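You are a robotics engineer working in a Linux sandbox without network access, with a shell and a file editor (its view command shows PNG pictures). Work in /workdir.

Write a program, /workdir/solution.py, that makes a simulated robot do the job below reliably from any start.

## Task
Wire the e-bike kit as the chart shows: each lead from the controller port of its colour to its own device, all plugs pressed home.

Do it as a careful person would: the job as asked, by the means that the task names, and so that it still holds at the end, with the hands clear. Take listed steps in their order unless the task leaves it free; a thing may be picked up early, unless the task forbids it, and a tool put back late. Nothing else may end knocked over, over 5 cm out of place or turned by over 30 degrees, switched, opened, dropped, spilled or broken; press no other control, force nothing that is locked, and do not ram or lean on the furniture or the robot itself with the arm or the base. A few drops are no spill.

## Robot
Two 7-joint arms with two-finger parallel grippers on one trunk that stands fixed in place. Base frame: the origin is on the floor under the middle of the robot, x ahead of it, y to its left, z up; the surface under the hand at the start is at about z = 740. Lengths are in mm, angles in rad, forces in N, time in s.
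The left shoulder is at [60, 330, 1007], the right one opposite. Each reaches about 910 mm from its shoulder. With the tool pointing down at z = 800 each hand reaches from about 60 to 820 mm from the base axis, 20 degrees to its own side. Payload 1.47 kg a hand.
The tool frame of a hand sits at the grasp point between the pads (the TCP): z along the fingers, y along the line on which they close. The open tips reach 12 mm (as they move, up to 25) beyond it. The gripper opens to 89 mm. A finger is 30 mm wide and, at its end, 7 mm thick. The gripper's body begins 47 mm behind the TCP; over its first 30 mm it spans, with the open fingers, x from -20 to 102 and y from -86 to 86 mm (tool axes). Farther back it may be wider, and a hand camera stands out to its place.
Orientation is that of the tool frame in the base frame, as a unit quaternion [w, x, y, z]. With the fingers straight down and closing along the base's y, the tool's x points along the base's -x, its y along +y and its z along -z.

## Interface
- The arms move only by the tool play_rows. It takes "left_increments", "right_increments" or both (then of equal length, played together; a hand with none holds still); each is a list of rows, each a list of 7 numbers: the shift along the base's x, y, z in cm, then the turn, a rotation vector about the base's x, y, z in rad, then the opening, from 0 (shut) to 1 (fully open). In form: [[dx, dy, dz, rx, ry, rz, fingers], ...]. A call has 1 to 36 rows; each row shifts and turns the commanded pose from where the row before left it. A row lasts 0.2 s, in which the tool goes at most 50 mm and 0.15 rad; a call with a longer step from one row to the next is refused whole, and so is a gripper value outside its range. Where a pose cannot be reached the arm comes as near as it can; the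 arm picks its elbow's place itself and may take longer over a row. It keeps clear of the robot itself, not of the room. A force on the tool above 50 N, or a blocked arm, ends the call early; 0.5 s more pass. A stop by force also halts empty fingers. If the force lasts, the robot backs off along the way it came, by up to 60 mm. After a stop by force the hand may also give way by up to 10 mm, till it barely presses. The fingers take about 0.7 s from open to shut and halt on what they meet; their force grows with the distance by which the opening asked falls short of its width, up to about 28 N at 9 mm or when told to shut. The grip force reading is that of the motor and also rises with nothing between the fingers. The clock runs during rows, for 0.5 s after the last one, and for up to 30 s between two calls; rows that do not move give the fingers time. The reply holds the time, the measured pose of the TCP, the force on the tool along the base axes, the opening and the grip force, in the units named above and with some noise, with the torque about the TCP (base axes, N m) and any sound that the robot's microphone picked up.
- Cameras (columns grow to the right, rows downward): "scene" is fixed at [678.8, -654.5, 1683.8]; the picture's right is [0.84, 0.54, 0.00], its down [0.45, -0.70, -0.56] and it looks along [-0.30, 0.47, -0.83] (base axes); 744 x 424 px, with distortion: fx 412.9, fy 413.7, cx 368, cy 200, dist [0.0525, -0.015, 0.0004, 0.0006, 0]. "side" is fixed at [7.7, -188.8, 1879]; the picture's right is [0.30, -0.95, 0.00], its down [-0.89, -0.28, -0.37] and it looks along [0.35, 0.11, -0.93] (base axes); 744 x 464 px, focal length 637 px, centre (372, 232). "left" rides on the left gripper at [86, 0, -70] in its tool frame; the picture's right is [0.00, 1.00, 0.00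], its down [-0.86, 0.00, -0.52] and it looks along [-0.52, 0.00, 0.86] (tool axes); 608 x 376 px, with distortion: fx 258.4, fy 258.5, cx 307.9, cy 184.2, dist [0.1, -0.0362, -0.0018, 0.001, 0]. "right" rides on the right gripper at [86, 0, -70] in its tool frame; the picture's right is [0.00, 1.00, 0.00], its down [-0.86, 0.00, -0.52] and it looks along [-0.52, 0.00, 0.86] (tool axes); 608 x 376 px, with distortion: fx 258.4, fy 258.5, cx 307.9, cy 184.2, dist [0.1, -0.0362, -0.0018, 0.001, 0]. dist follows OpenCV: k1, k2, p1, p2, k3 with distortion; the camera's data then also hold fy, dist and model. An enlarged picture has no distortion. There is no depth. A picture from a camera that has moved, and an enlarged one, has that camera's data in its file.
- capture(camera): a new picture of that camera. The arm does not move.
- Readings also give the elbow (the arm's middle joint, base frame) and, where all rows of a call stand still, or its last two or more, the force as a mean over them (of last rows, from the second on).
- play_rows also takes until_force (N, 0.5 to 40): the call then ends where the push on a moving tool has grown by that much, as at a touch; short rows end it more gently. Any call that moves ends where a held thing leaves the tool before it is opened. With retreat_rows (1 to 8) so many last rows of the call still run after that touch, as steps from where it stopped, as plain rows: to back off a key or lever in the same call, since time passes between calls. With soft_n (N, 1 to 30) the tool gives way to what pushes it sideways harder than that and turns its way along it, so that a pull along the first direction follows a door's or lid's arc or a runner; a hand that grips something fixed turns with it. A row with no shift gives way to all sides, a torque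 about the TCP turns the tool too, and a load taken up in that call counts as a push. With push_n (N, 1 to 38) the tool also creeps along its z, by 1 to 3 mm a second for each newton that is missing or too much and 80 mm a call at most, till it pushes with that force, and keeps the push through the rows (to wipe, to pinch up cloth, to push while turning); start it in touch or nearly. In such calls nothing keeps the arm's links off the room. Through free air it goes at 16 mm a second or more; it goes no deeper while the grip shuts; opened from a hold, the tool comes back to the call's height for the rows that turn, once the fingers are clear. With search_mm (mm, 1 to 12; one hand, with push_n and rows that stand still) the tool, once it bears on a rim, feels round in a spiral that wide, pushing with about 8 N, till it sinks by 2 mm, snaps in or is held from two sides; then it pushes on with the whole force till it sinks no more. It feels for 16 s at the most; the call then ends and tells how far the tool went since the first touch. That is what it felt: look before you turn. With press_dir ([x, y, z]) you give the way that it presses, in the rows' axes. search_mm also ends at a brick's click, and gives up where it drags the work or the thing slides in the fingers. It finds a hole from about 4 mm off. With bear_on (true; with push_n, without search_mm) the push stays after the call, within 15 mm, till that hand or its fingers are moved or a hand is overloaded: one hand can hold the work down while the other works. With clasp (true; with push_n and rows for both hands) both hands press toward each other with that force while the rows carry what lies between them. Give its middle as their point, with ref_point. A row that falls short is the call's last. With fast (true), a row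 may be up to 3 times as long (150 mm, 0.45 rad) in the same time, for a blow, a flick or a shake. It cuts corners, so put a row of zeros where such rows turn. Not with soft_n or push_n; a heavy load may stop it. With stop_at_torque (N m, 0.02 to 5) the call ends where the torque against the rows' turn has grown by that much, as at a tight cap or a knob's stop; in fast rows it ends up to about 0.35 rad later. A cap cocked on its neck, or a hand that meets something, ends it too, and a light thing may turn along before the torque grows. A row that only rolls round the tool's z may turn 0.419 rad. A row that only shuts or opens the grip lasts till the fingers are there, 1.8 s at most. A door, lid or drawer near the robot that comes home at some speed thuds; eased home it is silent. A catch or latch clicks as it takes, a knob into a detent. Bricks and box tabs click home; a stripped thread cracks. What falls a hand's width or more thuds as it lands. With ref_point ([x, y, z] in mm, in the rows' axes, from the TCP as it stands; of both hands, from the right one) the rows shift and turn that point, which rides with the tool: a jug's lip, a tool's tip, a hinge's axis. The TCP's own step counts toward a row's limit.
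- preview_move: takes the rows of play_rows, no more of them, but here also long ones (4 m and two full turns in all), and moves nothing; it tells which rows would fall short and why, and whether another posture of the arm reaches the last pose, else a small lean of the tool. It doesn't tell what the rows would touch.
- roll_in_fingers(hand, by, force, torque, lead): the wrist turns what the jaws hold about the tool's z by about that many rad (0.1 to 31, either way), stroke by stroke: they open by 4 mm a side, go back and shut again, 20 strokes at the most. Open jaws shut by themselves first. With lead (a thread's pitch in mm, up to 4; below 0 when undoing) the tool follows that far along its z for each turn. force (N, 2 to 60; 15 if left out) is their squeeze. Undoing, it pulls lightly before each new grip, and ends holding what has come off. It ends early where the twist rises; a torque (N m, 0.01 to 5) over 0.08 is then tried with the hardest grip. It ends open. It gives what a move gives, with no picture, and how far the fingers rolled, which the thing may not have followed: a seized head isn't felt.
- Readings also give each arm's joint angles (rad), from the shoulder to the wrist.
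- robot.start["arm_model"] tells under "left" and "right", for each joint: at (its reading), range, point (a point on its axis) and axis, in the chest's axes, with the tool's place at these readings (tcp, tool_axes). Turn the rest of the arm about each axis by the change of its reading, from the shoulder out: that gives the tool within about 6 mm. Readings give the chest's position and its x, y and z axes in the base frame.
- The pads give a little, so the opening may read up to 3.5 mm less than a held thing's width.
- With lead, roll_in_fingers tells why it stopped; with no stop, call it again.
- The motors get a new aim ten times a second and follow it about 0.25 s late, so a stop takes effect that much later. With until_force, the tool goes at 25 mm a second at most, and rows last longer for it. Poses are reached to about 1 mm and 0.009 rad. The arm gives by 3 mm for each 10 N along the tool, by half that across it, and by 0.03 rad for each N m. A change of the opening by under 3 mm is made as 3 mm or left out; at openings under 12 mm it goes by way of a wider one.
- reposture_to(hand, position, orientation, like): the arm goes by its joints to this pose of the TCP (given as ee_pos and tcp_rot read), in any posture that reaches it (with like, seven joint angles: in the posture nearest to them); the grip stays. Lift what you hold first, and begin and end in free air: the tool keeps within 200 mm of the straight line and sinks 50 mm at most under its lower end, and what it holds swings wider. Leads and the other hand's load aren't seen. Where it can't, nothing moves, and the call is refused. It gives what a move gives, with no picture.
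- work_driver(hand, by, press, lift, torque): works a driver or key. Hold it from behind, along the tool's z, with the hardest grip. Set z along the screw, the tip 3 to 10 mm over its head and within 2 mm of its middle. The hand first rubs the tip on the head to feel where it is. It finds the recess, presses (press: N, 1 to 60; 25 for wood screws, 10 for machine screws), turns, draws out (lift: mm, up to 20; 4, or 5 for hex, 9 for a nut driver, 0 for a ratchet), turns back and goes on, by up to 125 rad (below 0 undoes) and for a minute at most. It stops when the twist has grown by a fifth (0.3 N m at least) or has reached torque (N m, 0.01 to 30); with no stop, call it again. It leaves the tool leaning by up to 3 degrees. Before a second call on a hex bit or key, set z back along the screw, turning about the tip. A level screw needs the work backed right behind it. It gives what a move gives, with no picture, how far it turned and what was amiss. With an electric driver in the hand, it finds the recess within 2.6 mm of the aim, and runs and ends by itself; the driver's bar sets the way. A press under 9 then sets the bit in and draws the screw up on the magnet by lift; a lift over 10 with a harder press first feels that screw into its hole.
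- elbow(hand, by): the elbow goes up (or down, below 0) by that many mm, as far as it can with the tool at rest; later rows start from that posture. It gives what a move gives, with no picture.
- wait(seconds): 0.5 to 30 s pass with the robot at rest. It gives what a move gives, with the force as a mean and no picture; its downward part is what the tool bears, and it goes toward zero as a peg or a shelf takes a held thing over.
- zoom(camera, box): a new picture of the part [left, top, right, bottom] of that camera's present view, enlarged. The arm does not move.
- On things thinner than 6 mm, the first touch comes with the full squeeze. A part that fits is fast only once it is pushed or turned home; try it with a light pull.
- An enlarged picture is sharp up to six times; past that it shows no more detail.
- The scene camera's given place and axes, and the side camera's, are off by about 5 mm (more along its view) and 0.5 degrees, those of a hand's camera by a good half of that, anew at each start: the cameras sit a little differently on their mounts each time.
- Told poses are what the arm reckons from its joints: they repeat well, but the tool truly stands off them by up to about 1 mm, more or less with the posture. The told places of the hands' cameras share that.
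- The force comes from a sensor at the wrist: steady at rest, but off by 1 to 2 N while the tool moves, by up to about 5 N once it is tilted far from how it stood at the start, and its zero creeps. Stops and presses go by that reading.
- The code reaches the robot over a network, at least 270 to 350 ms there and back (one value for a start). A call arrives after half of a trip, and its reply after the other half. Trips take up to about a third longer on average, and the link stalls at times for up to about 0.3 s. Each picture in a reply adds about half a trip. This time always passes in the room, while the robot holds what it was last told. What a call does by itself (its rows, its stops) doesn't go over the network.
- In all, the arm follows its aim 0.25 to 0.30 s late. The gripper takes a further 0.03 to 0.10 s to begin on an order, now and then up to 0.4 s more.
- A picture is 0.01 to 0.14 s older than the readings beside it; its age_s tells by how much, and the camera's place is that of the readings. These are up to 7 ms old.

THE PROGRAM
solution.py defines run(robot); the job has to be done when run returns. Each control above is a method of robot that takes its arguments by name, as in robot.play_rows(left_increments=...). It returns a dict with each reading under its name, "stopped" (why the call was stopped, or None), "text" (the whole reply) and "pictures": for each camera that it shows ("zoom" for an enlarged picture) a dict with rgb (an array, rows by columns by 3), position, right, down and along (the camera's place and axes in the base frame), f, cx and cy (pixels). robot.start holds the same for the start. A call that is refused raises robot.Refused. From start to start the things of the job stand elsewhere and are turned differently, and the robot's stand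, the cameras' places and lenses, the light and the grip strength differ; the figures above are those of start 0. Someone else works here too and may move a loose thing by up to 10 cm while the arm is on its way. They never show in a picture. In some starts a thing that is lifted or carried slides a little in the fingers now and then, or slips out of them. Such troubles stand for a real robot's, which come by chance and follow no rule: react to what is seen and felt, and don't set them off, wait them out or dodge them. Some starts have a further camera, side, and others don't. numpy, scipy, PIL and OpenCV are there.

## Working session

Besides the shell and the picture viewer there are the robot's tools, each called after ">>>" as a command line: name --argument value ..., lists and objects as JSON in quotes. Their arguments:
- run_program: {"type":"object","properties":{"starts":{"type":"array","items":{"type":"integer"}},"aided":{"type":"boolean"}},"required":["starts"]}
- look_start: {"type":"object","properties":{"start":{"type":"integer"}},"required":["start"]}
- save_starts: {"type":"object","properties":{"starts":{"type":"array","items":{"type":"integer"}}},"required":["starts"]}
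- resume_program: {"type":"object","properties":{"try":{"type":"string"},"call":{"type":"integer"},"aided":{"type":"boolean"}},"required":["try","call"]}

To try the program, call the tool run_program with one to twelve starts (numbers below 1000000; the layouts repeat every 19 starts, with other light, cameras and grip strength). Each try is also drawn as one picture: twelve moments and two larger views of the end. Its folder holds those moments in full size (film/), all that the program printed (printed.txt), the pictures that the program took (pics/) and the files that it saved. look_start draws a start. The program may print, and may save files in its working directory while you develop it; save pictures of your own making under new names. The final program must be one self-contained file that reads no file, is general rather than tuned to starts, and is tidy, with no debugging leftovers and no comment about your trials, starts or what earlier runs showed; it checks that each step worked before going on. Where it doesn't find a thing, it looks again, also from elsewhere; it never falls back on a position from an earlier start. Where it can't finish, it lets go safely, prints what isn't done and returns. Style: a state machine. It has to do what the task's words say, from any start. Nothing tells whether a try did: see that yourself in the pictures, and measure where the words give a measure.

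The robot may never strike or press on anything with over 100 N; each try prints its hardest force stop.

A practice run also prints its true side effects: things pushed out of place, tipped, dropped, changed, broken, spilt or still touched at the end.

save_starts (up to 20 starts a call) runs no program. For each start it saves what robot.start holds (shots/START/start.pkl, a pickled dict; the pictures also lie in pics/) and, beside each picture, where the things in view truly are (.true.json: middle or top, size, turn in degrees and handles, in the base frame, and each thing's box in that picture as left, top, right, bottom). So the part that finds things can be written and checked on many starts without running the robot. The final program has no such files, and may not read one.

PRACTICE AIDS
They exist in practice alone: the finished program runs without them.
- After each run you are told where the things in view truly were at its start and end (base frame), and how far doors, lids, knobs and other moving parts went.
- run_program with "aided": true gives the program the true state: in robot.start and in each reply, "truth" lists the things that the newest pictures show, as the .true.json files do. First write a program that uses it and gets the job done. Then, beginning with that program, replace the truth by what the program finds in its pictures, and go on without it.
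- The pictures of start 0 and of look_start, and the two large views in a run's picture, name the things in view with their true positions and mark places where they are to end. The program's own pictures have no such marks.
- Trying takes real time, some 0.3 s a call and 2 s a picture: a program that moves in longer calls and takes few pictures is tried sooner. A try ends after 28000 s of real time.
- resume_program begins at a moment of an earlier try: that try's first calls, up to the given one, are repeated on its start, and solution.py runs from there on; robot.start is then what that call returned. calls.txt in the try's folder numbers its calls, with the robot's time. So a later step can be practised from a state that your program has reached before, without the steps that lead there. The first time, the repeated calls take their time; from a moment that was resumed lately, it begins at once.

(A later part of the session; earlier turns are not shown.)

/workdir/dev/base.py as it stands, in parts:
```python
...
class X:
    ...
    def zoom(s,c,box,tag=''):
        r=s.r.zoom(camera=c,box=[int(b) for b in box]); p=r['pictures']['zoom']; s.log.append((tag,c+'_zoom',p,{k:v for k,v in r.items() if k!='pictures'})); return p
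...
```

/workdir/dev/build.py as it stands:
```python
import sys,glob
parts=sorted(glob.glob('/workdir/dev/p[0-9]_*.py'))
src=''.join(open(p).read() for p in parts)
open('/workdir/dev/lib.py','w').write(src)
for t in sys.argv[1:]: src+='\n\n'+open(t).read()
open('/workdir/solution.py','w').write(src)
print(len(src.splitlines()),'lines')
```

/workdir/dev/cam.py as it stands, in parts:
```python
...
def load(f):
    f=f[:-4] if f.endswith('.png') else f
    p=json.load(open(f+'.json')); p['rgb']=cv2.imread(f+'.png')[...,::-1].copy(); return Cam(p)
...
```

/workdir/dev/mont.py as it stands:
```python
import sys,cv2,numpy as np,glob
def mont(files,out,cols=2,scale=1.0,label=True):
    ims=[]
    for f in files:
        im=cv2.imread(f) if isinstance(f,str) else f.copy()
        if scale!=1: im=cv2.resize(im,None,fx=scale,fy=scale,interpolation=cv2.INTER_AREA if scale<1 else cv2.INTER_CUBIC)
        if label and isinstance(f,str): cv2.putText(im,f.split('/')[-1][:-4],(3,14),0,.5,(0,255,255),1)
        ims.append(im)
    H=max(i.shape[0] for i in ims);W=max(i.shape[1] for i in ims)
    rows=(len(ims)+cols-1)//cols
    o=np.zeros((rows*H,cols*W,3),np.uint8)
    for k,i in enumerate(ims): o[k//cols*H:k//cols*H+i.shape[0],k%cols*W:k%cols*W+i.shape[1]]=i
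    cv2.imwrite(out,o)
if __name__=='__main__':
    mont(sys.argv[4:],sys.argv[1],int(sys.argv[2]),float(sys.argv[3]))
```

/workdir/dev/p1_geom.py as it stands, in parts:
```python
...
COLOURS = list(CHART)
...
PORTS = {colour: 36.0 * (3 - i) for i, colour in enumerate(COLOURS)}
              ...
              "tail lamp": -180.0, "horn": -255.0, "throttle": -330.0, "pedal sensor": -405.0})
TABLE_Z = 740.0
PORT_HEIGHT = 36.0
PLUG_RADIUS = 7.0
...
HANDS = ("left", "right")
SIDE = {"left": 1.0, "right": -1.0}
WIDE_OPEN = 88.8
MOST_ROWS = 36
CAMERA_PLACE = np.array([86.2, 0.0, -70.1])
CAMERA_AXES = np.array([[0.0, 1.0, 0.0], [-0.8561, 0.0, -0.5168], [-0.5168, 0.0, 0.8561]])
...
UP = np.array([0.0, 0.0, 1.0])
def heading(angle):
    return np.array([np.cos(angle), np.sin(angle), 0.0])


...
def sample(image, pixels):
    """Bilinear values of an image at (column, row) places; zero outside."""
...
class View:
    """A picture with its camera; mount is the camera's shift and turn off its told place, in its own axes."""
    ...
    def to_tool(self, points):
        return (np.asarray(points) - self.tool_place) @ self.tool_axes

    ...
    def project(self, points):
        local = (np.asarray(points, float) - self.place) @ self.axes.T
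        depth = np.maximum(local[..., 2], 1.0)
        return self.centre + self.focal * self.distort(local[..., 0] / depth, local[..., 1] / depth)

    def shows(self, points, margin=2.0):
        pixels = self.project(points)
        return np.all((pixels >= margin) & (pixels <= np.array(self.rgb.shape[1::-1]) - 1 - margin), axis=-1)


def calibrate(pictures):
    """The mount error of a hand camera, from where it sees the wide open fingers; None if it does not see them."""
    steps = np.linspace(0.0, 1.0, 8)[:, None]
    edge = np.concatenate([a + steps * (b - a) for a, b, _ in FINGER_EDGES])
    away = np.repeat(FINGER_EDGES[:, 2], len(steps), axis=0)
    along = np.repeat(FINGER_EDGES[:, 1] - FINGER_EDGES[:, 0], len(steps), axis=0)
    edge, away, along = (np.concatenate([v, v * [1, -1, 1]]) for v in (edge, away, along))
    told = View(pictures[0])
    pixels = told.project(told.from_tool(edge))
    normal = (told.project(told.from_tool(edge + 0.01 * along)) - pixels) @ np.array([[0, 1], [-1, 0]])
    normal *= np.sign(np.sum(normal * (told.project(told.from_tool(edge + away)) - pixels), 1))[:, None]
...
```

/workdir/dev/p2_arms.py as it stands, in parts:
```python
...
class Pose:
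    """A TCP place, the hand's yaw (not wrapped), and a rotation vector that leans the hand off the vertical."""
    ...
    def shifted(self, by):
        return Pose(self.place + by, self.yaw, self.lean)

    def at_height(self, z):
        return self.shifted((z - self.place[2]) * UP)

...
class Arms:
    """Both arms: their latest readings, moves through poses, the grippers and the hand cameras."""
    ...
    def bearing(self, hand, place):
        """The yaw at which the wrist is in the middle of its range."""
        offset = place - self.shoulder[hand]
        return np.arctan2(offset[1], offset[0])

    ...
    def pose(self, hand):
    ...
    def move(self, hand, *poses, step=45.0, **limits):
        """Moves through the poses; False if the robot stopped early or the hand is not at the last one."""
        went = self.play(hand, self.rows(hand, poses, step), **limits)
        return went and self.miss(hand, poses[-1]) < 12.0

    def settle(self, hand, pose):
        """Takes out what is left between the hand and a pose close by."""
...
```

```bash
cd /workdir
cat > dev/p3_board.py <<'E'


# ---------------------------------------------------------------- seeing the board
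def colour_shares(rgb, ground):
    """For each lead colour, how much of each pixel it fills, given how the bare table looks there."""
    ratio = rgb / np.maximum(ground, 8.0)
    balanced = ratio * TABLE_RGB
    total = balanced.sum(-1, keepdims=True)
    tint = (balanced - total * TABLE_RGB / TABLE_RGB.sum()) / (total + 25.0)
    tints = LEAD_RGB / LEAD_RGB.sum(1, keepdims=True) - TABLE_RGB / TABLE_RGB.sum()
    lengths = np.linalg.norm(tints, axis=1)
    along = tint @ (tints / lengths[:, None]).T
    white = COLOURS.index("white")
    along[..., white] = -1.0
    best = along.max(-1, keepdims=True)
    shares = np.where(along == best, np.clip(along / lengths / 0.75, 0.0, 1.0), 0.0)
    pale = np.clip((ratio[..., 2] - 1.1) / 0.5, 0.0, 1.0) * np.clip((ratio.min(-1) - 0.85) / 0.15, 0.0, 1.0)
    shares[..., white] = pale
    return shares.astype(np.float32)


@dataclass(frozen=True)
class Board:
    """The kit's frame: u to the left along the row of ports, d out from their faces, h up from the table."""
    x: float
    y: float
    yaw: float

    def point(self, u, d, h):
        u, d, h = (np.asarray(v, float)[..., None] for v in (u, d, h))
        return [self.x, self.y, TABLE_Z] + u * heading(self.yaw + np.pi / 2) - d * heading(self.yaw) + h * UP

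    def local(self, points):
        offset = np.asarray(points) - [self.x, self.y, TABLE_Z]
        return offset @ heading(self.yaw + np.pi / 2), -offset @ heading(self.yaw), offset[..., 2]

    def port(self, name):
        return self.point(PORTS[name], 0.0, PORT_HEIGHT)


def find_controller(view):
    """Roughly where the board is, from the row of coloured ports; None if the picture does not show it."""
    cell = 2.0
    xs, ys = np.arange(300.0, 850.0, cell), np.arange(-800.0, 800.0, cell)
    points = np.stack(np.broadcast_arrays(xs[:, None], ys, TABLE_Z + PORT_HEIGHT), -1)
    rgb, seen = sample(view.rgb, view.project(points)), view.shows(points)
    warm = seen & (rgb[..., 0] > 1.15 * rgb[..., 2]) & (rgb[..., 2] > 40.0)
    if warm.sum() < 1000:
        return None
    shares = cv2.blur(colour_shares(rgb, np.median(rgb[warm], axis=0)), (7, 3))
    best, found = 0.3, None
    for yaw in np.radians(np.arange(-20.0, 20.1, 2.0)):
        fits = [ndimage.shift(shares[..., i], -PORTS[colour] * heading(yaw + np.pi / 2)[:2] / cell, order=0)
                for i, colour in enumerate(COLOURS) if colour != "white"]
        score = (np.min(fits, 0) + np.mean(fits, 0)) / 2 * (np.min(fits, 0) > 0.15)
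        i, j = np.unravel_index(np.argmax(cv2.blur(score, (3, 3))), score.shape)
        if score[i, j] > best:
            best, found = score[i, j], Board(xs[i], ys[j], yaw)
    return found
E
python3 - <<'E'
s=open('/workdir/dev/p1_geom.py').read()
s=s.replace('''TABLE_Z = 740.0
''','''LEAD_RGB = np.array([[200, 35, 35], [235, 232, 225], [40, 160, 65], [235, 115, 25],
                     [120, 50, 165], [230, 190, 30], [35, 95, 205]], np.float32)
TABLE_RGB = np.array([165, 145, 110], np.float32)
TABLE_Z = 740.0
''',1)
open('/workdir/dev/p1_geom.py','w').write(s)
E
python3 dev/build.py; cd dev; python3 - <<'E'
from lib import *
import pickle,time
for s in range(39):
    d=pickle.load(open(f'../shots/{s}/start.pkl','rb'))
    t=time.time();o=[]
    for h in HANDS:
        b=find_controller(View(d['pictures'][h]))
        o.append(None if b is None else (b.x,b.y,round(np.degrees(b.yaw))))
    print(s,[tuple(map(float,v)) if v else None for v in o],round(time.time()-t,2))
E
```

```text
324 lines
0 [(480.0, -32.0, 0.0), (488.0, -32.0, 0.0)] 0.48
1 [(536.0, 16.0, 0.0), (534.0, 16.0, 0.0)] 0.47
2 [(536.0, -38.0, 0.0), (534.0, -32.0, 0.0)] 0.48
3 [(590.0, -32.0, 0.0), (588.0, -30.0, 0.0)] 0.47
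4 [(584.0, -78.0, 0.0), (594.0, -82.0, 0.0)] 0.47
5 [(628.0, -360.0, 0.0), (640.0, -376.0, 0.0)] 0.47
6 [(536.0, -36.0, 0.0), (536.0, -28.0, 0.0)] 0.47
7 [(536.0, 20.0, 0.0), (540.0, 22.0, 0.0)] 0.46
8 [(538.0, -88.0, 0.0), (534.0, -84.0, 0.0)] 0.47
9 [(484.0, 66.0, 0.0), (480.0, 66.0, 0.0)] 0.46
10 [(538.0, 20.0, 0.0), (532.0, 26.0, 0.0)] 0.46
11 [(636.0, -80.0, 0.0), None] 0.46
12 [(644.0, -88.0, 0.0), (642.0, -74.0, 2.0)] 0.46
13 [(588.0, -78.0, 0.0), (588.0, -80.0, 0.0)] 0.47
14 [(532.0, -32.0, 0.0), (540.0, -32.0, 0.0)] 0.48
15 [(634.0, -80.0, 0.0), (636.0, -74.0, 0.0)] 0.49
16 [(584.0, 16.0, 0.0), (582.0, 20.0, 0.0)] 0.48
17 [None, (482.0, 118.0, 0.0)] 0.47
18 [(584.0, 16.0, 0.0), (586.0, 20.0, 0.0)] 0.47
19 [(484.0, -34.0, 0.0), None] 0.47
20 [(532.0, 18.0, 0.0), (538.0, 24.0, 0.0)] 0.49
21 [(542.0, -34.0, 0.0), (534.0, -26.0, 0.0)] 0.49
22 [(594.0, -36.0, 0.0), (586.0, -28.0, 0.0)] 0.55
23 [(584.0, -80.0, 0.0), (588.0, -78.0, 0.0)] 0.56
24 [(634.0, -370.0, 0.0), None] 0.56
25 [(532.0, -30.0, 0.0), (534.0, -26.0, 0.0)] 0.56
26 [(532.0, 18.0, 0.0), (532.0, 22.0, 0.0)] 0.56
27 [(536.0, -76.0, 0.0), (532.0, -88.0, 0.0)] 0.54
28 [(482.0, 64.0, 0.0), (482.0, 74.0, 0.0)] 0.53
29 [(536.0, 16.0, 0.0), (536.0, 20.0, 0.0)] 0.53
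30 [(634.0, -78.0, 2.0), (632.0, -80.0, 0.0)] 0.53
31 [(634.0, -78.0, 0.0), (630.0, -84.0, 0.0)] 0.54
32 [(586.0, -82.0, 0.0), (588.0, -78.0, 0.0)] 0.54
33 [(532.0, -30.0, 0.0), (534.0, -30.0, 0.0)] 0.54
34 [(634.0, -86.0, 0.0), (638.0, -82.0, 0.0)] 0.54
35 [(588.0, 10.0, 0.0), (586.0, 18.0, 0.0)] 0.55
36 [None, (484.0, 118.0, 0.0)] 0.55
37 [(580.0, 20.0, 0.0), (584.0, 20.0, 0.0)] 0.54
38 [None, (486.0, -28.0, 0.0)] 0.55
```

```bash
cd /workdir; cat shots/0/pics/000_scene.true.json | head -c 700; cat > dev/t_collect.py <<'E'
def run(robot):
    import pickle
    a=Arms(robot); log=[]
    def cap(h,tag,box=None):
        p=robot.capture(camera=h)['pictures'][h] if box is None else robot.zoom(camera=h,box=box)['pictures']['zoom']
        log.append((tag,h,p))
    for h in HANDS: log.append(('start',h,robot.start['pictures'][h]))
    b=find_controller(View(robot.start['pictures']['right'])) or find_controller(View(robot.start['pictures']['left']))
    print(b)
    park={h:Pose(np.array([330,np.clip(SIDE[h]*540,b.y-600,b.y+600),1000.]),0.) for h in HANDS}
    def r(h,p): return np.hypot(*(p-a.shoulder[h])[:2])
    for h in HANDS:
        p=a.pose(h); sense=np.sign(p.yaw-a.bearing(h,p.place))
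        print(h,a.move(h,Pose(park[h].place,a.bearing(h,park[h].place)+2.4*sense)))
    for h in HANDS:
        p=a.pose(h); sense=np.sign(p.yaw-a.bearing(h,p.place))
        for u in (0.,SIDE[h]*293.):
            t=b.point(u,0,PORT_HEIGHT)
            mid=a.bearing(h,b.point(u,70,0))
            yaw=mid+sense*min(2.6,(sense*(np.pi-mid))%(2*np.pi))
            P=Pose(t+(150-86)*heading(yaw)+130*UP,yaw)
            if r(h,P.place)>690: print('skip',h,u); continue
            print(h,u,a.move(h,P),a.reply[h+'_joint angles'][6]); a.settle(h,P); cap(h,'front%d'%u)
        P=Pose(b.point(np.clip(SIDE[h]*250-b.y,-400,400),150,110),sense*np.pi/2)
        print(a.move(h,P.at_height(900),P)); cap(h,'cal')
        a.move(h,P.at_height(900),park[h])
    for u in (290,-290):
        P=Pose(b.point(u,101,260),0.)
        h=min(HANDS,key=lambda h:r(h,P.place))
        print(a.move(h,P)); a.settle(h,P); cap(h,'over%d'%u)
        a.move(h,park[h])
    plugs=[t for t in robot.start['truth'] if t['name'].endswith('plug')]
    rng=np.random.default_rng(int(b.x+b.y+1000))
    last=None
    for k in rng.permutation(len(plugs))[:4]:
        t=plugs[k]; c=np.array(t['middle'],float)
        o=[q for q in plugs if q['name']==t['name'] and q is not t]
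        if not o: continue
        v=c-np.array(o[0]['middle']); yaw=np.arctan2(v[1],v[0])
        P=Pose(c-5*heading(yaw)+90*UP,yaw)
        if b.local(c)[1]<70: P=P.shifted(-25*heading(b.yaw))
        h=min(HANDS,key=lambda h:abs(r(h,P.place)-400))
        if not 220<r(h,P.place)<690: continue
        if last and last!=h: a.move(last,park[last])
        last=h
        a.opening[h]=24.
        print(a.move(h,P.at_height(900),P)); a.settle(h,P)
        cap(h,'close '+t['name']+' %f %f'%tuple(c[:2]),[188,95,428,245])
        a.move(h,P.at_height(900))
    pickle.dump(dict(log=log,board=(b.x,b.y,b.yaw),truth=robot.start['truth']),open('log.pkl','wb'))
E
python3 dev/build.py dev/t_collect.py
```

```text
{"time_s": 0.0, "things": [{"name": "red lead", "centre": [232.0, 217.0, 743.0], "corners": [[225.0, 56.0, 747.0], [224.0, 378.0, 747.0], [224.0, 378.0, 747.0], [225.0, 56.0, 747.0]], "top_z": 747.0, "box": [370, 79, 421, 141]}, {"name": "red plug", "centre": [225.0, 36.0, 747.0], "size": [14.0, 14.0, 46.0], "yaw": 180.0, "tilt": 90, "foot_top_z": [740.0, 755.0], "box": [360, 140, 370, 151]}, {"name": "red plug", "centre": [224.0, 399.0, 747.0], "size": [14.0, 14.0, 46.0], "yaw": 0.0, "tilt": 90, "foot_top_z": [740.0, 755.0], "box": [420, 72, 427, 79]}, {"name": "green lead", "centre": [392.0, -275.0, 743.0], "corners": [[385.0, -436.0, 747.0], [385.0, -114.0, 747.0], [385.0, -114.0, 747.0],376 lines
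```

```bash
cd /workdir; sed -i "s/\['middle'\]/['centre']/g" dev/t_collect.py; python3 dev/build.py dev/t_collect.py
```

```text
376 lines
```

>>> run_program --starts '[0,5,11,17]' --aided true

```text
start 0: the program ran to its end; ended at 105 s after 63 calls; force stops 0; side effects: none; picture: runs/010_start0/film.png
truly, at the start (base frame, mm): red lead middle [232.0, 217.0, 743.0]; red plug middle [225.0, 36.0, 747.0], turned 180.0 degrees; red plug middle [224.0, 399.0, 747.0], turned 0.0 degrees; green lead middle [392.0, -275.0, 743.0]; green plug middle [385.0, -93.0, 747.0], turned 0.0 degrees; green plug middle [385.0, -457.0, 747.0], turned 180.0 degrees; white lead middle [427.0, 135.0, 743.0]; white plug middle [425.0, -47.0, 747.0], turned -179.0 degrees; white plug middle [415.0, 316.0, 747.0], turned 2.0 degrees; purple lead middle [246.0, -230.0, 743.0]; purple plug middle [225.0, -49.0, 747.0], turned 5.0 degrees; purple plug middle [253.0, -411.0, 747.0], turned -176.0 degrees; orange lead middle [449.0, -374.0, 743.0]; orange plug middle [439.0, -192.0, 747.0], turned 1.0 degrees; orange plug middle [445.0, -556.0, 747.0], turned -179.0 degrees; yellow lead middle [343.0, 283.0, 743.0]
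truly, at the end (base frame, mm): red lead middle [232.0, 217.0, 743.0]; red plug middle [225.0, 36.0, 747.0], turned 180.0 degrees; red plug middle [224.0, 399.0, 747.0], turned 0.0 degrees; green lead middle [392.0, -275.0, 743.0]; green plug middle [385.0, -93.0, 747.0], turned 0.0 degrees; green plug middle [385.0, -457.0, 747.0], turned 180.0 degrees; white lead middle [427.0, 135.0, 743.0]; white plug middle [425.0, -47.0, 747.0], turned -179.0 degrees; white plug middle [415.0, 316.0, 747.0], turned 2.0 degrees; purple lead middle [246.0, -230.0, 743.0]; purple plug middle [225.0, -49.0, 747.0], turned 5.0 degrees; purple plug middle [253.0, -411.0, 747.0], turned -176.0 degrees; orange lead middle [449.0, -374.0, 743.0]; orange plug middle [439.0, -192.0, 747.0], turned 1.0 degrees; orange plug middle [445.0, -556.0, 747.0], turned -179.0 degrees; yellow lead middle [343.0, 283.0, 743.0]
Board(x=np.float64(488.0), y=np.float64(-32.0), yaw=np.float64(0.0))
left True
right True
left 0.0 True -2.379
left 293.0 True -2.454
True
right 0.0 True -2.606
right -293.0 True -2.086
True
True
True
True
True

start 5: the program ran to its end; ended at 103 s after 66 calls; force stops 0; side effects: none; picture: runs/010_start5/film.png
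truly, at the start (base frame, mm): red lead middle [400.0, -78.0, 743.0]; red plug middle [361.0, -255.0, 747.0], turned 170.0 degrees; red plug middle [424.0, 102.0, 747.0], turned -10.0 degrees; green lead middle [599.0, -655.0, 744.0]; green plug middle [614.0, -474.0, 747.0], turned -1.0 degrees; green plug middle [603.0, -837.0, 747.0], turned 178.0 degrees; white lead middle [565.0, -179.0, 743.0]; white plug middle [509.0, -352.0, 747.0], turned -107.0 degrees; white plug middle [607.0, -2.0, 747.0], turned -15.0 degrees; purple lead middle [460.0, -726.0, 743.0]; purple plug middle [413.0, -551.0, 747.0], turned 13.0 degrees; purple plug middle [493.0, -905.0, 747.0], turned -168.0 degrees; orange lead middle [594.0, -554.0, 743.0]; orange plug middle [559.0, -375.0, 747.0], turned 9.0 degrees; orange plug middle [614.0, -735.0, 747.0], turned -172.0 degrees; yellow lead middle [501.0, -254.0, 743.0]
truly, at the end (base frame, mm): red lead middle [400.0, -78.0, 743.0]; red plug middle [361.0, -255.0, 747.0], turned 170.0 degrees; red plug middle [424.0, 102.0, 747.0], turned -10.0 degrees; green lead middle [599.0, -655.0, 744.0]; green plug middle [614.0, -474.0, 747.0], turned -1.0 degrees; green plug middle [603.0, -837.0, 747.0], turned 178.0 degrees; white lead middle [565.0, -179.0, 743.0]; white plug middle [509.0, -352.0, 747.0], turned -107.0 degrees; white plug middle [607.0, -2.0, 747.0], turned -15.0 degrees; purple lead middle [460.0, -726.0, 743.0]; purple plug middle [413.0, -551.0, 747.0], turned 13.0 degrees; purple plug middle [493.0, -905.0, 747.0], turned -168.0 degrees; orange lead middle [594.0, -554.0, 743.0]; orange plug middle [559.0, -375.0, 747.0], turned 9.0 degrees; orange plug middle [614.0, -735.0, 747.0], turned -172.0 degrees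; yellow lead middle [501.0, -254.0, 743.0]
Board(x=np.float64(640.0), y=np.float64(-376.0), yaw=np.float64(0.0))
left True
right True
skip left 0.0
left 293.0 True -2.438
True
right 0.0 True 2.738
right -293.0 True 2.745
True
True
True
True
True
True

start 11: the program ran to its end; ended at 139 s after 92 calls; force stops 0; side effects: none; picture: runs/010_start11/film.png
truly, at the start (base frame, mm): red lead middle [482.0, 252.0, 743.0]; red plug middle [441.0, 75.0, 747.0], turned 169.0 degrees; red plug middle [509.0, 432.0, 747.0], turned -10.0 degrees; green lead middle [610.0, -280.0, 747.0]; green plug middle [586.0, -93.0, 747.0], turned 0.0 degrees; green plug middle [583.0, -457.0, 747.0], turned 179.0 degrees; white lead middle [568.0, 163.0, 743.0]; white plug middle [593.0, -17.0, 747.0], turned -170.0 degrees; white plug middle [528.0, 340.0, 747.0], turned 11.0 degrees; purple lead middle [366.0, -322.0, 743.0]; purple plug middle [364.0, -140.0, 747.0], turned -1.0 degrees; purple plug middle [354.0, -503.0, 747.0], turned 178.0 degrees; orange lead middle [525.0, -393.0, 743.0]; orange plug middle [506.0, -212.0, 747.0], turned 4.0 degrees; orange plug middle [529.0, -575.0, 747.0], turned -177.0 degrees; yellow lead middle [498.0, 57.0, 743.0]
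truly, at the end (base frame, mm): red lead middle [482.0, 252.0, 743.0]; red plug middle [441.0, 75.0, 747.0], turned 169.0 degrees; red plug middle [509.0, 432.0, 747.0], turned -10.0 degrees; green lead middle [610.0, -280.0, 747.0]; green plug middle [586.0, -93.0, 747.0], turned 0.0 degrees; green plug middle [583.0, -457.0, 747.0], turned 179.0 degrees; white lead middle [568.0, 163.0, 743.0]; white plug middle [593.0, -17.0, 747.0], turned -170.0 degrees; white plug middle [528.0, 340.0, 747.0], turned 11.0 degrees; purple lead middle [366.0, -322.0, 743.0]; purple plug middle [364.0, -140.0, 747.0], turned -1.0 degrees; purple plug middle [354.0, -503.0, 747.0], turned 178.0 degrees; orange lead middle [525.0, -393.0, 743.0]; orange plug middle [506.0, -212.0, 747.0], turned 4.0 degrees; orange plug middle [529.0, -575.0, 747.0], turned -177.0 degrees; yellow lead middle [498.0, 57.0, 743.0]
Board(x=np.float64(636.0), y=np.float64(-80.0), yaw=np.float64(0.0))
left True
right True
left 0.0 True -2.59
left 293.0 True -2.704
True
right 0.0 True -2.187
right -293.0 True -2.196
True
True
True
True
True
True
True

start 17: the program ran to its end; ended at 127 s after 85 calls; force stops 0; side effects: none; picture: runs/010_start17/film.png
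truly, at the start (base frame, mm): red lead middle [322.0, 461.0, 743.0]; red plug middle [304.0, 284.0, 747.0], turned 179.0 degrees; red plug middle [352.0, 639.0, 747.0], turned -17.0 degrees; green lead middle [425.0, -166.0, 743.0]; green plug middle [431.0, 16.0, 747.0], turned -4.0 degrees; green plug middle [405.0, -347.0, 747.0], turned 175.0 degrees; white lead middle [449.0, 280.0, 743.0]; white plug middle [468.0, 99.0, 747.0], turned -174.0 degrees; white plug middle [425.0, 460.0, 747.0], turned 7.0 degrees; purple lead middle [260.0, -196.0, 743.0]; purple plug middle [254.0, -15.0, 747.0], turned 0.0 degrees; purple plug middle [251.0, -378.0, 747.0], turned 179.0 degrees; orange lead middle [397.0, -98.0, 743.0]; orange plug middle [414.0, 83.0, 747.0], turned -7.0 degrees; orange plug middle [366.0, -277.0, 747.0], turned 172.0 degrees; yellow lead middle [358.0, 377.0, 743.0]
truly, at the end (base frame, mm): red lead middle [322.0, 461.0, 743.0]; red plug middle [304.0, 284.0, 747.0], turned 179.0 degrees; red plug middle [352.0, 639.0, 747.0], turned -17.0 degrees; green lead middle [425.0, -166.0, 743.0]; green plug middle [431.0, 16.0, 747.0], turned -4.0 degrees; green plug middle [405.0, -347.0, 747.0], turned 175.0 degrees; white lead middle [449.0, 280.0, 743.0]; white plug middle [468.0, 99.0, 747.0], turned -174.0 degrees; white plug middle [425.0, 460.0, 747.0], turned 7.0 degrees; purple lead middle [260.0, -196.0, 743.0]; purple plug middle [254.0, -15.0, 747.0], turned 0.0 degrees; purple plug middle [251.0, -378.0, 747.0], turned 179.0 degrees; orange lead middle [397.0, -98.0, 743.0]; orange plug middle [414.0, 83.0, 747.0], turned -7.0 degrees; orange plug middle [366.0, -277.0, 747.0], turned 172.0 degrees; yellow lead middle [358.0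, 377.0, 743.0]
Board(x=np.float64(482.0), y=np.float64(118.0), yaw=np.float64(0.0))
left True
right True
left 0.0 True 1.972
left 293.0 True 2.136
True
right 0.0 True -2.192
right -293.0 True -2.588
True
True
True
True
True
True
True
```

```bash
cd /workdir; ls runs
```

```text
002_start15
003_start0
004_start5
005_start0
006_start0
007_start0
009_start0
010_start0
010_start11
010_start17
010_start5
```

```bash
cd /workdir; python3 - <<'E'
import sys,pickle; sys.path.insert(0,'dev')
from mont import mont
import cv2
D=pickle.load(open('runs/010_start11/log.pkl','rb'))
ims=[]
for tag,h,p in D['log'][2:]:
    im=p['rgb'][...,::-1].copy(); cv2.putText(im,h+' '+tag[:22],(3,14),0,.5,(0,255,255),1); ims.append(im)
mont(ims,'/tmp/m.png',3,0.85)
E
```

```text
(no output)
```

View /tmp/m.png

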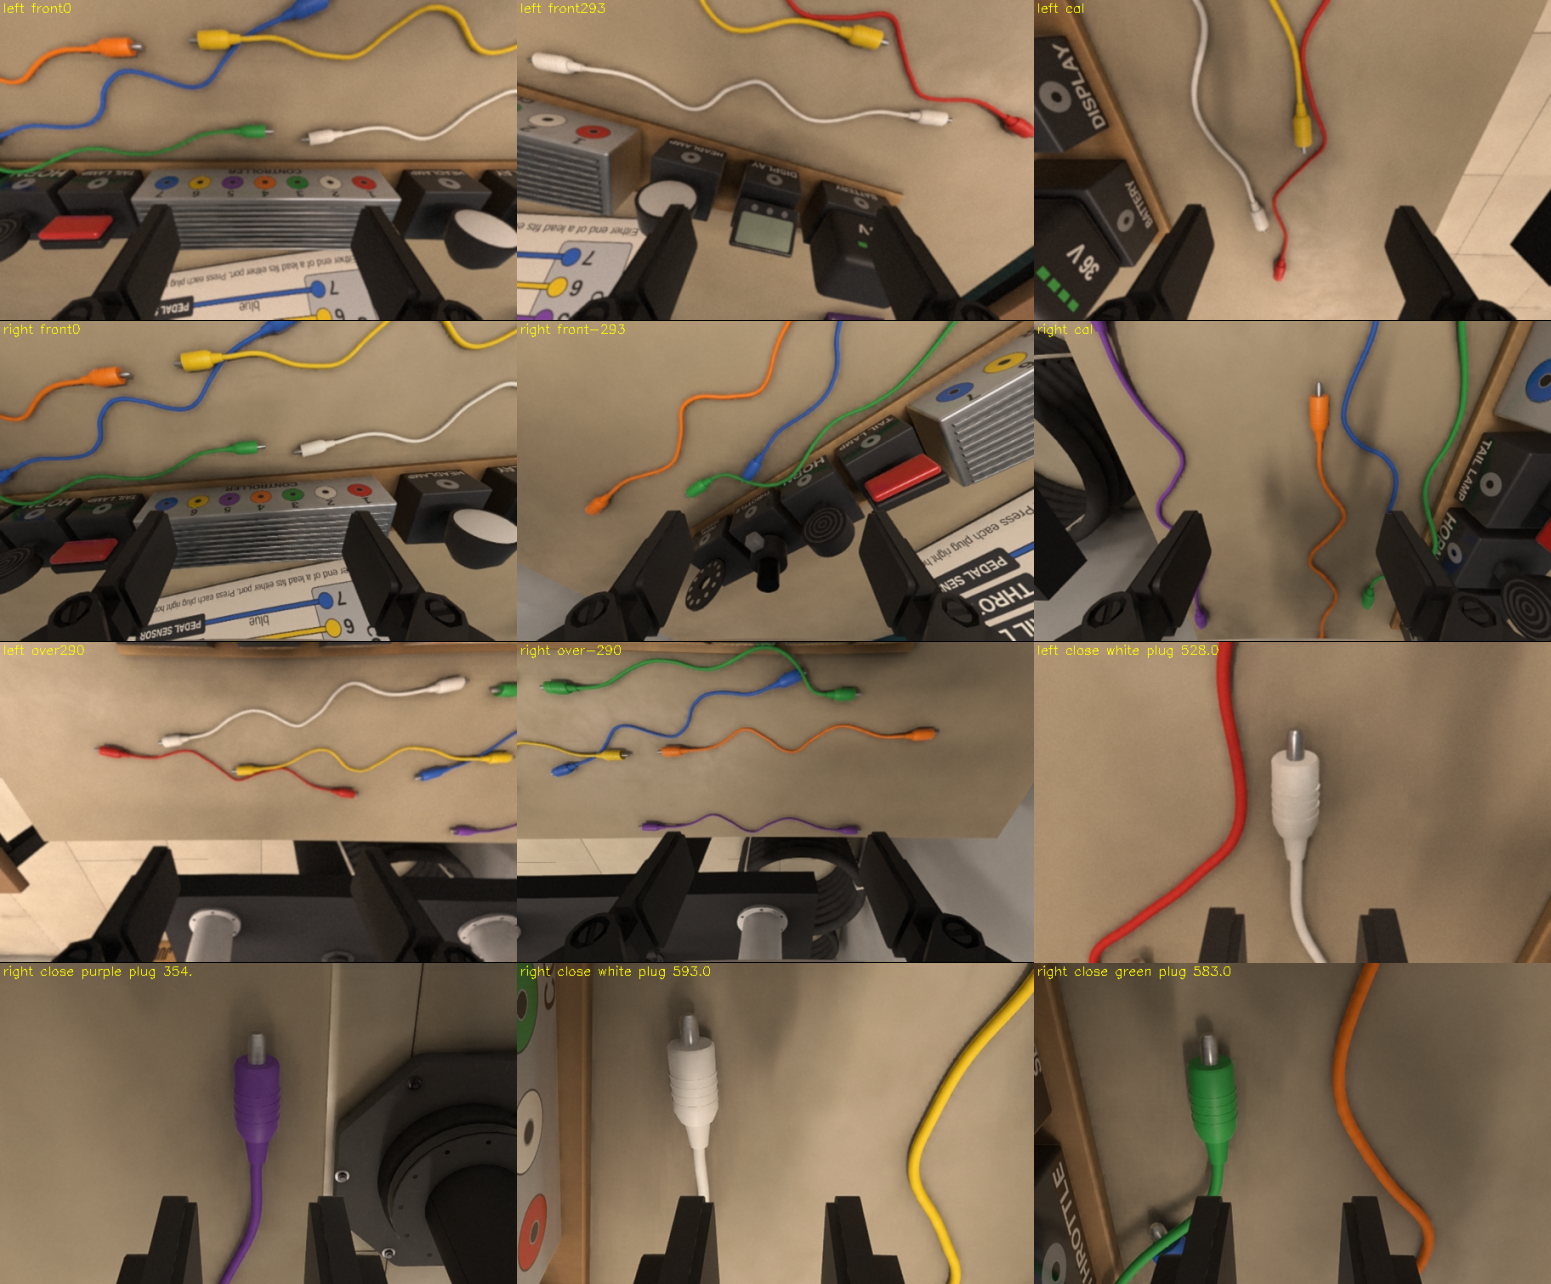

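```bash
cd /workdir; cat >> dev/p3_board.py <<'E'


def find_port(view, board, name, reach):
    """The pixel of a port's middle, sought within reach of where the board puts it; None if it is not clear."""
    cell, half = 0.5, 15.0
    span = np.arange(-half - reach, half + reach + cell, cell)
    points = board.point(PORTS[name] + span[None, :], 0.0, PORT_HEIGHT + span[:, None])
    if not view.shows(points).all() or view.behind_fingers(board.port(name), WIDE_OPEN):
        return None
    patch = sample(view.rgb, view.project(points))
    radius = np.hypot(*np.meshgrid(*[np.arange(-half, half + cell, cell)] * 2))
    if name in COLOURS:
        ring, around, outer = LEAD_RGB[COLOURS.index(name)], 0.75 * np.float32([235, 232, 225]), 12.5
    else:
        ring, around, outer = np.full(3, 170.0), np.full(3, 45.0), 10.0
    template = np.select([radius[..., None] < 3.2, radius[..., None] < outer], [np.full(3, 30.0), ring], around)
    template = cv2.GaussianBlur(template.astype(np.float32), (0, 0), 1.5)
    match = cv2.matchTemplate(patch, template, cv2.TM_CCOEFF_NORMED)
    row, column = np.unravel_index(np.argmax(match), match.shape)
    if match[row, column] < 0.65 or min(row, column) == 0 or max(row, column) == len(match) - 1:
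        return None
    offset = [(at + (line[0] - line[2]) / (2 * (line[0] - 2 * line[1] + line[2]))) * cell - reach
              for at, line in ((column, match[row, column - 1:column + 2]), (row, match[row - 1:row + 2, column]))]
    return view.project(board.point(PORTS[name] + offset[0], 0.0, PORT_HEIGHT + offset[1]))


def fit_board(views, board):
    """The board that best explains the ports in these views; None if they show too few of them."""
    for reach in (16.0, 5.0):
        sightings = [(view, name, find_port(view, board, name, reach)) for view in views for name in PORTS]
        sightings = [s for s in sightings if s[2] is not None]
        if len({name for _, name, _ in sightings}) < 5:
            return None

        def misfit(trial):
            return np.concatenate([view.project(Board(*trial).port(name)) - pixel for view, name, pixel in sightings])

        board = Board(*optimize.least_squares(misfit, [board.x, board.y, board.yaw], loss="soft_l1",
                                              x_scale=[1.0, 1.0, 0.003]).x)
    return board
E
python3 - <<'E'
s=open('/workdir/dev/p1_geom.py').read()
s=s.replace('''

def calibrate(''','''
    def behind_fingers(self, points, opening):
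        """Whether the hand's own fingers may hide these points."""
        eye = self.to_tool(self.place)
        rays = self.to_tool(points) - eye
        tips = TIP_BEYOND_TCP if opening < 50.0 else 12.0
        at_near_edge = eye + rays * ((17.0 - eye[0]) / np.minimum(rays[..., :1], -1e-3))
        at_far_edge = eye + rays * ((-17.0 - eye[0]) / np.minimum(rays[..., :1], -1e-3))
        return (at_near_edge[..., 2] < tips + 3.0) & (np.abs(at_far_edge[..., 1]) > opening / 2 - 3.0)


def calibrate(''',1)
s=s.replace('MOST_ROWS = 36\n','TIP_BEYOND_TCP = 25.6\nMOST_ROWS = 36\n')
open('/workdir/dev/p1_geom.py','w').write(s)
E
python3 dev/build.py; cd dev; cat > /tmp/t.py <<'E'
import sys; sys.path.insert(0,'/workdir/dev')
from lib import *
import pickle,time,glob
np.set_printoptions(precision=2,suppress=True,linewidth=200)
acc={n:[] for n in PORTS}
for f in sorted(glob.glob('/workdir/runs/010_*/log.pkl')):
    D=pickle.load(open(f,'rb')); b=Board(*D['board']); print(f)
    m={}
    for h in HANDS:
        ps=[p for t,hh,p in D['log'] if hh==h and not t.startswith('close')]
        m[h]=calibrate(ps); c=calibrate([p for t,hh,p in D['log'] if hh==h and t=='cal'])
        print(' ',h,m[h]*[1,1,1,57.3,57.3,57.3],'cal only',None if c is None else c*[1,1,1,57.3,57.3,57.3])
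    V=[(t,h,View(p,m[h])) for t,h,p in D['log'] if t.startswith('front')]
    B=fit_board([v for _,_,v in V],b); print('  board %.1f %.1f %.2f'%(B.x,B.y,B.yaw*57.3))
    for t,h,v in V:
        line=''
        for n in PORTS:
            px=find_port(v,B,n,8)
            if px is None: continue
            r=optimize.least_squares(lambda q:v.project(B.point(q[0],0,q[1]))-px,[PORTS[n],36]).x-[PORTS[n],36]
            line+=' %s(%.1f,%.1f)'%(n[:3],*r); acc[n].append(r)
        print('   ',h,t,line)
for n in acc: print(n,len(acc[n]),np.mean(acc[n],0) if acc[n] else '')
E
python3 /tmp/t.py
```

```text
374 lines
/workdir/runs/010_start0/log.pkl
  left [-0.22  0.91  8.01 -0.01  0.    0.39] cal only [-0.19  0.96  8.04 -0.04  0.01  0.39]
  right [ 3.24 -0.83 -2.24  0.03 -0.02  0.08] cal only [ 3.04 -0.86 -2.23  0.02 -0.08  0.15]
  board 484.3 -30.1 0.08
    left front0  red(0.0,-0.7) whi(0.2,-0.8) gre(-0.1,-0.9) ora(-0.1,-0.9) pur(-0.1,-1.0) yel(-0.3,-1.2) blu(-0.2,-1.2) hea(-2.7,-0.4) tai(-0.6,-1.0)
    left front293  red(-0.2,-0.5) hea(-3.5,-0.1) dis(-3.7,0.6)
    right front0  red(0.3,0.9) whi(0.7,0.8) gre(0.6,0.7) ora(0.8,0.7) pur(0.8,0.5) yel(0.9,0.5) blu(1.0,0.5) hea(-3.2,1.5) tai(0.9,0.7)
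    right front-293  blu(-0.3,0.3) tai(0.1,0.1) thr(0.0,0.1)
/workdir/runs/010_start11/log.pkl
  left [-1.89 -3.12  2.46 -0.12  0.02  0.34] cal only [-1.94 -3.02  2.44 -0.19  0.    0.36]
  right [ 1.34  3.16 -1.01  0.01 -0.    0.05] cal only [ 1.35  3.17 -1.07 -0.01 -0.01  0.04]
  board 634.0 -79.7 0.08
    left front0  red(1.9,-0.5) whi(1.9,-0.3) gre(1.7,-0.3) ora(1.6,-0.2) pur(1.5,-0.4) yel(1.6,-0.3) blu(1.9,-0.6) hea(-0.5,-0.2) tai(1.9,0.2)
    left front293  red(1.7,-0.4) hea(-1.8,-0.1) dis(-1.8,0.1)
    right front0  red(-0.7,-0.1) whi(-0.4,-0.2) gre(-0.5,0.2) ora(-0.4,0.1) pur(-0.4,-0.1) yel(-0.2,0.1) hea(-3.9,-0.1)
    right front-293  blu(-0.5,-0.7) tai(-0.2,-0.6) hor(-0.1,0.7) thr(-0.1,-0.0)
/workdir/runs/010_start17/log.pkl
  left [-1.06 -0.81 -1.51 -0.   -0.15 -0.11] cal only [-1.36 -0.84 -1.52  0.01 -0.27 -0.08]
  right [-1.2   2.57  0.2  -0.05 -0.03  0.13] cal only [-1.43  2.67  0.15 -0.1  -0.13  0.15]
  board 484.1 119.3 -0.09
    left front0  red(1.3,0.5) whi(1.3,0.4) gre(1.7,0.3) pur(1.6,-0.3) blu(1.5,-0.8) tai(1.0,-0.8)
    left front293  dis(-2.1,0.3) bat(-0.1,0.5)
    right front0  red(0.1,-1.1) whi(0.1,-1.1) gre(-0.3,-0.9) ora(-0.1,-0.5) pur(-0.3,-0.9) yel(-0.2,-0.6) blu(0.0,-0.7) hea(-2.8,-0.8) tai(-0.1,0.2)
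    right front-293  blu(-0.5,-0.9) tai(-0.4,-0.4) hor(-0.3,1.3) thr(-0.1,0.4)
/workdir/runs/010_start5/log.pkl
  left [-0.2  -0.1  -2.54 -0.03  0.09  0.11] cal only [-0.32 -0.06 -2.61 -0.07  0.05  0.12]
  right [ 1.36 -0.74  2.61 -0.05 -0.01  0.19] cal only [ 1.57 -0.53  2.32 -0.11 -0.02 -0.02]
  board 635.0 -380.3 0.09
    left front293  red(0.9,-1.3) whi(0.5,-1.3) hea(-2.3,-0.8) dis(-2.1,-0.1) bat(0.2,0.3)
    right front0  whi(-0.1,0.8) gre(-0.2,0.6) ora(-0.1,0.5) pur(-0.2,0.1) yel(0.0,-0.3) blu(0.2,-0.4) tai(0.1,-0.4)
    right front-293  yel(-0.4,0.3) blu(-0.6,0.1) tai(-0.1,0.2) thr(-0.2,-0.0) ped(-0.5,-0.1)
red 9 [ 0.61 -0.36]
white 8 [ 0.52 -0.23]
green 7 [ 0.43 -0.04]
orange 6 [ 0.28 -0.05]
purple 7 [ 0.42 -0.31]
yellow 7 [ 0.18 -0.22]
blue 10 [ 0.26 -0.44]
headlamp 8 [-2.58 -0.12]
display 4 [-2.41  0.23]
battery 2 [0.03 0.41]
tail lamp 10 [ 0.26 -0.2 ]
horn 2 [-0.21  1.01]
throttle 4 [-0.11  0.12]
pedal sensor 1 [-0.48 -0.09]
```

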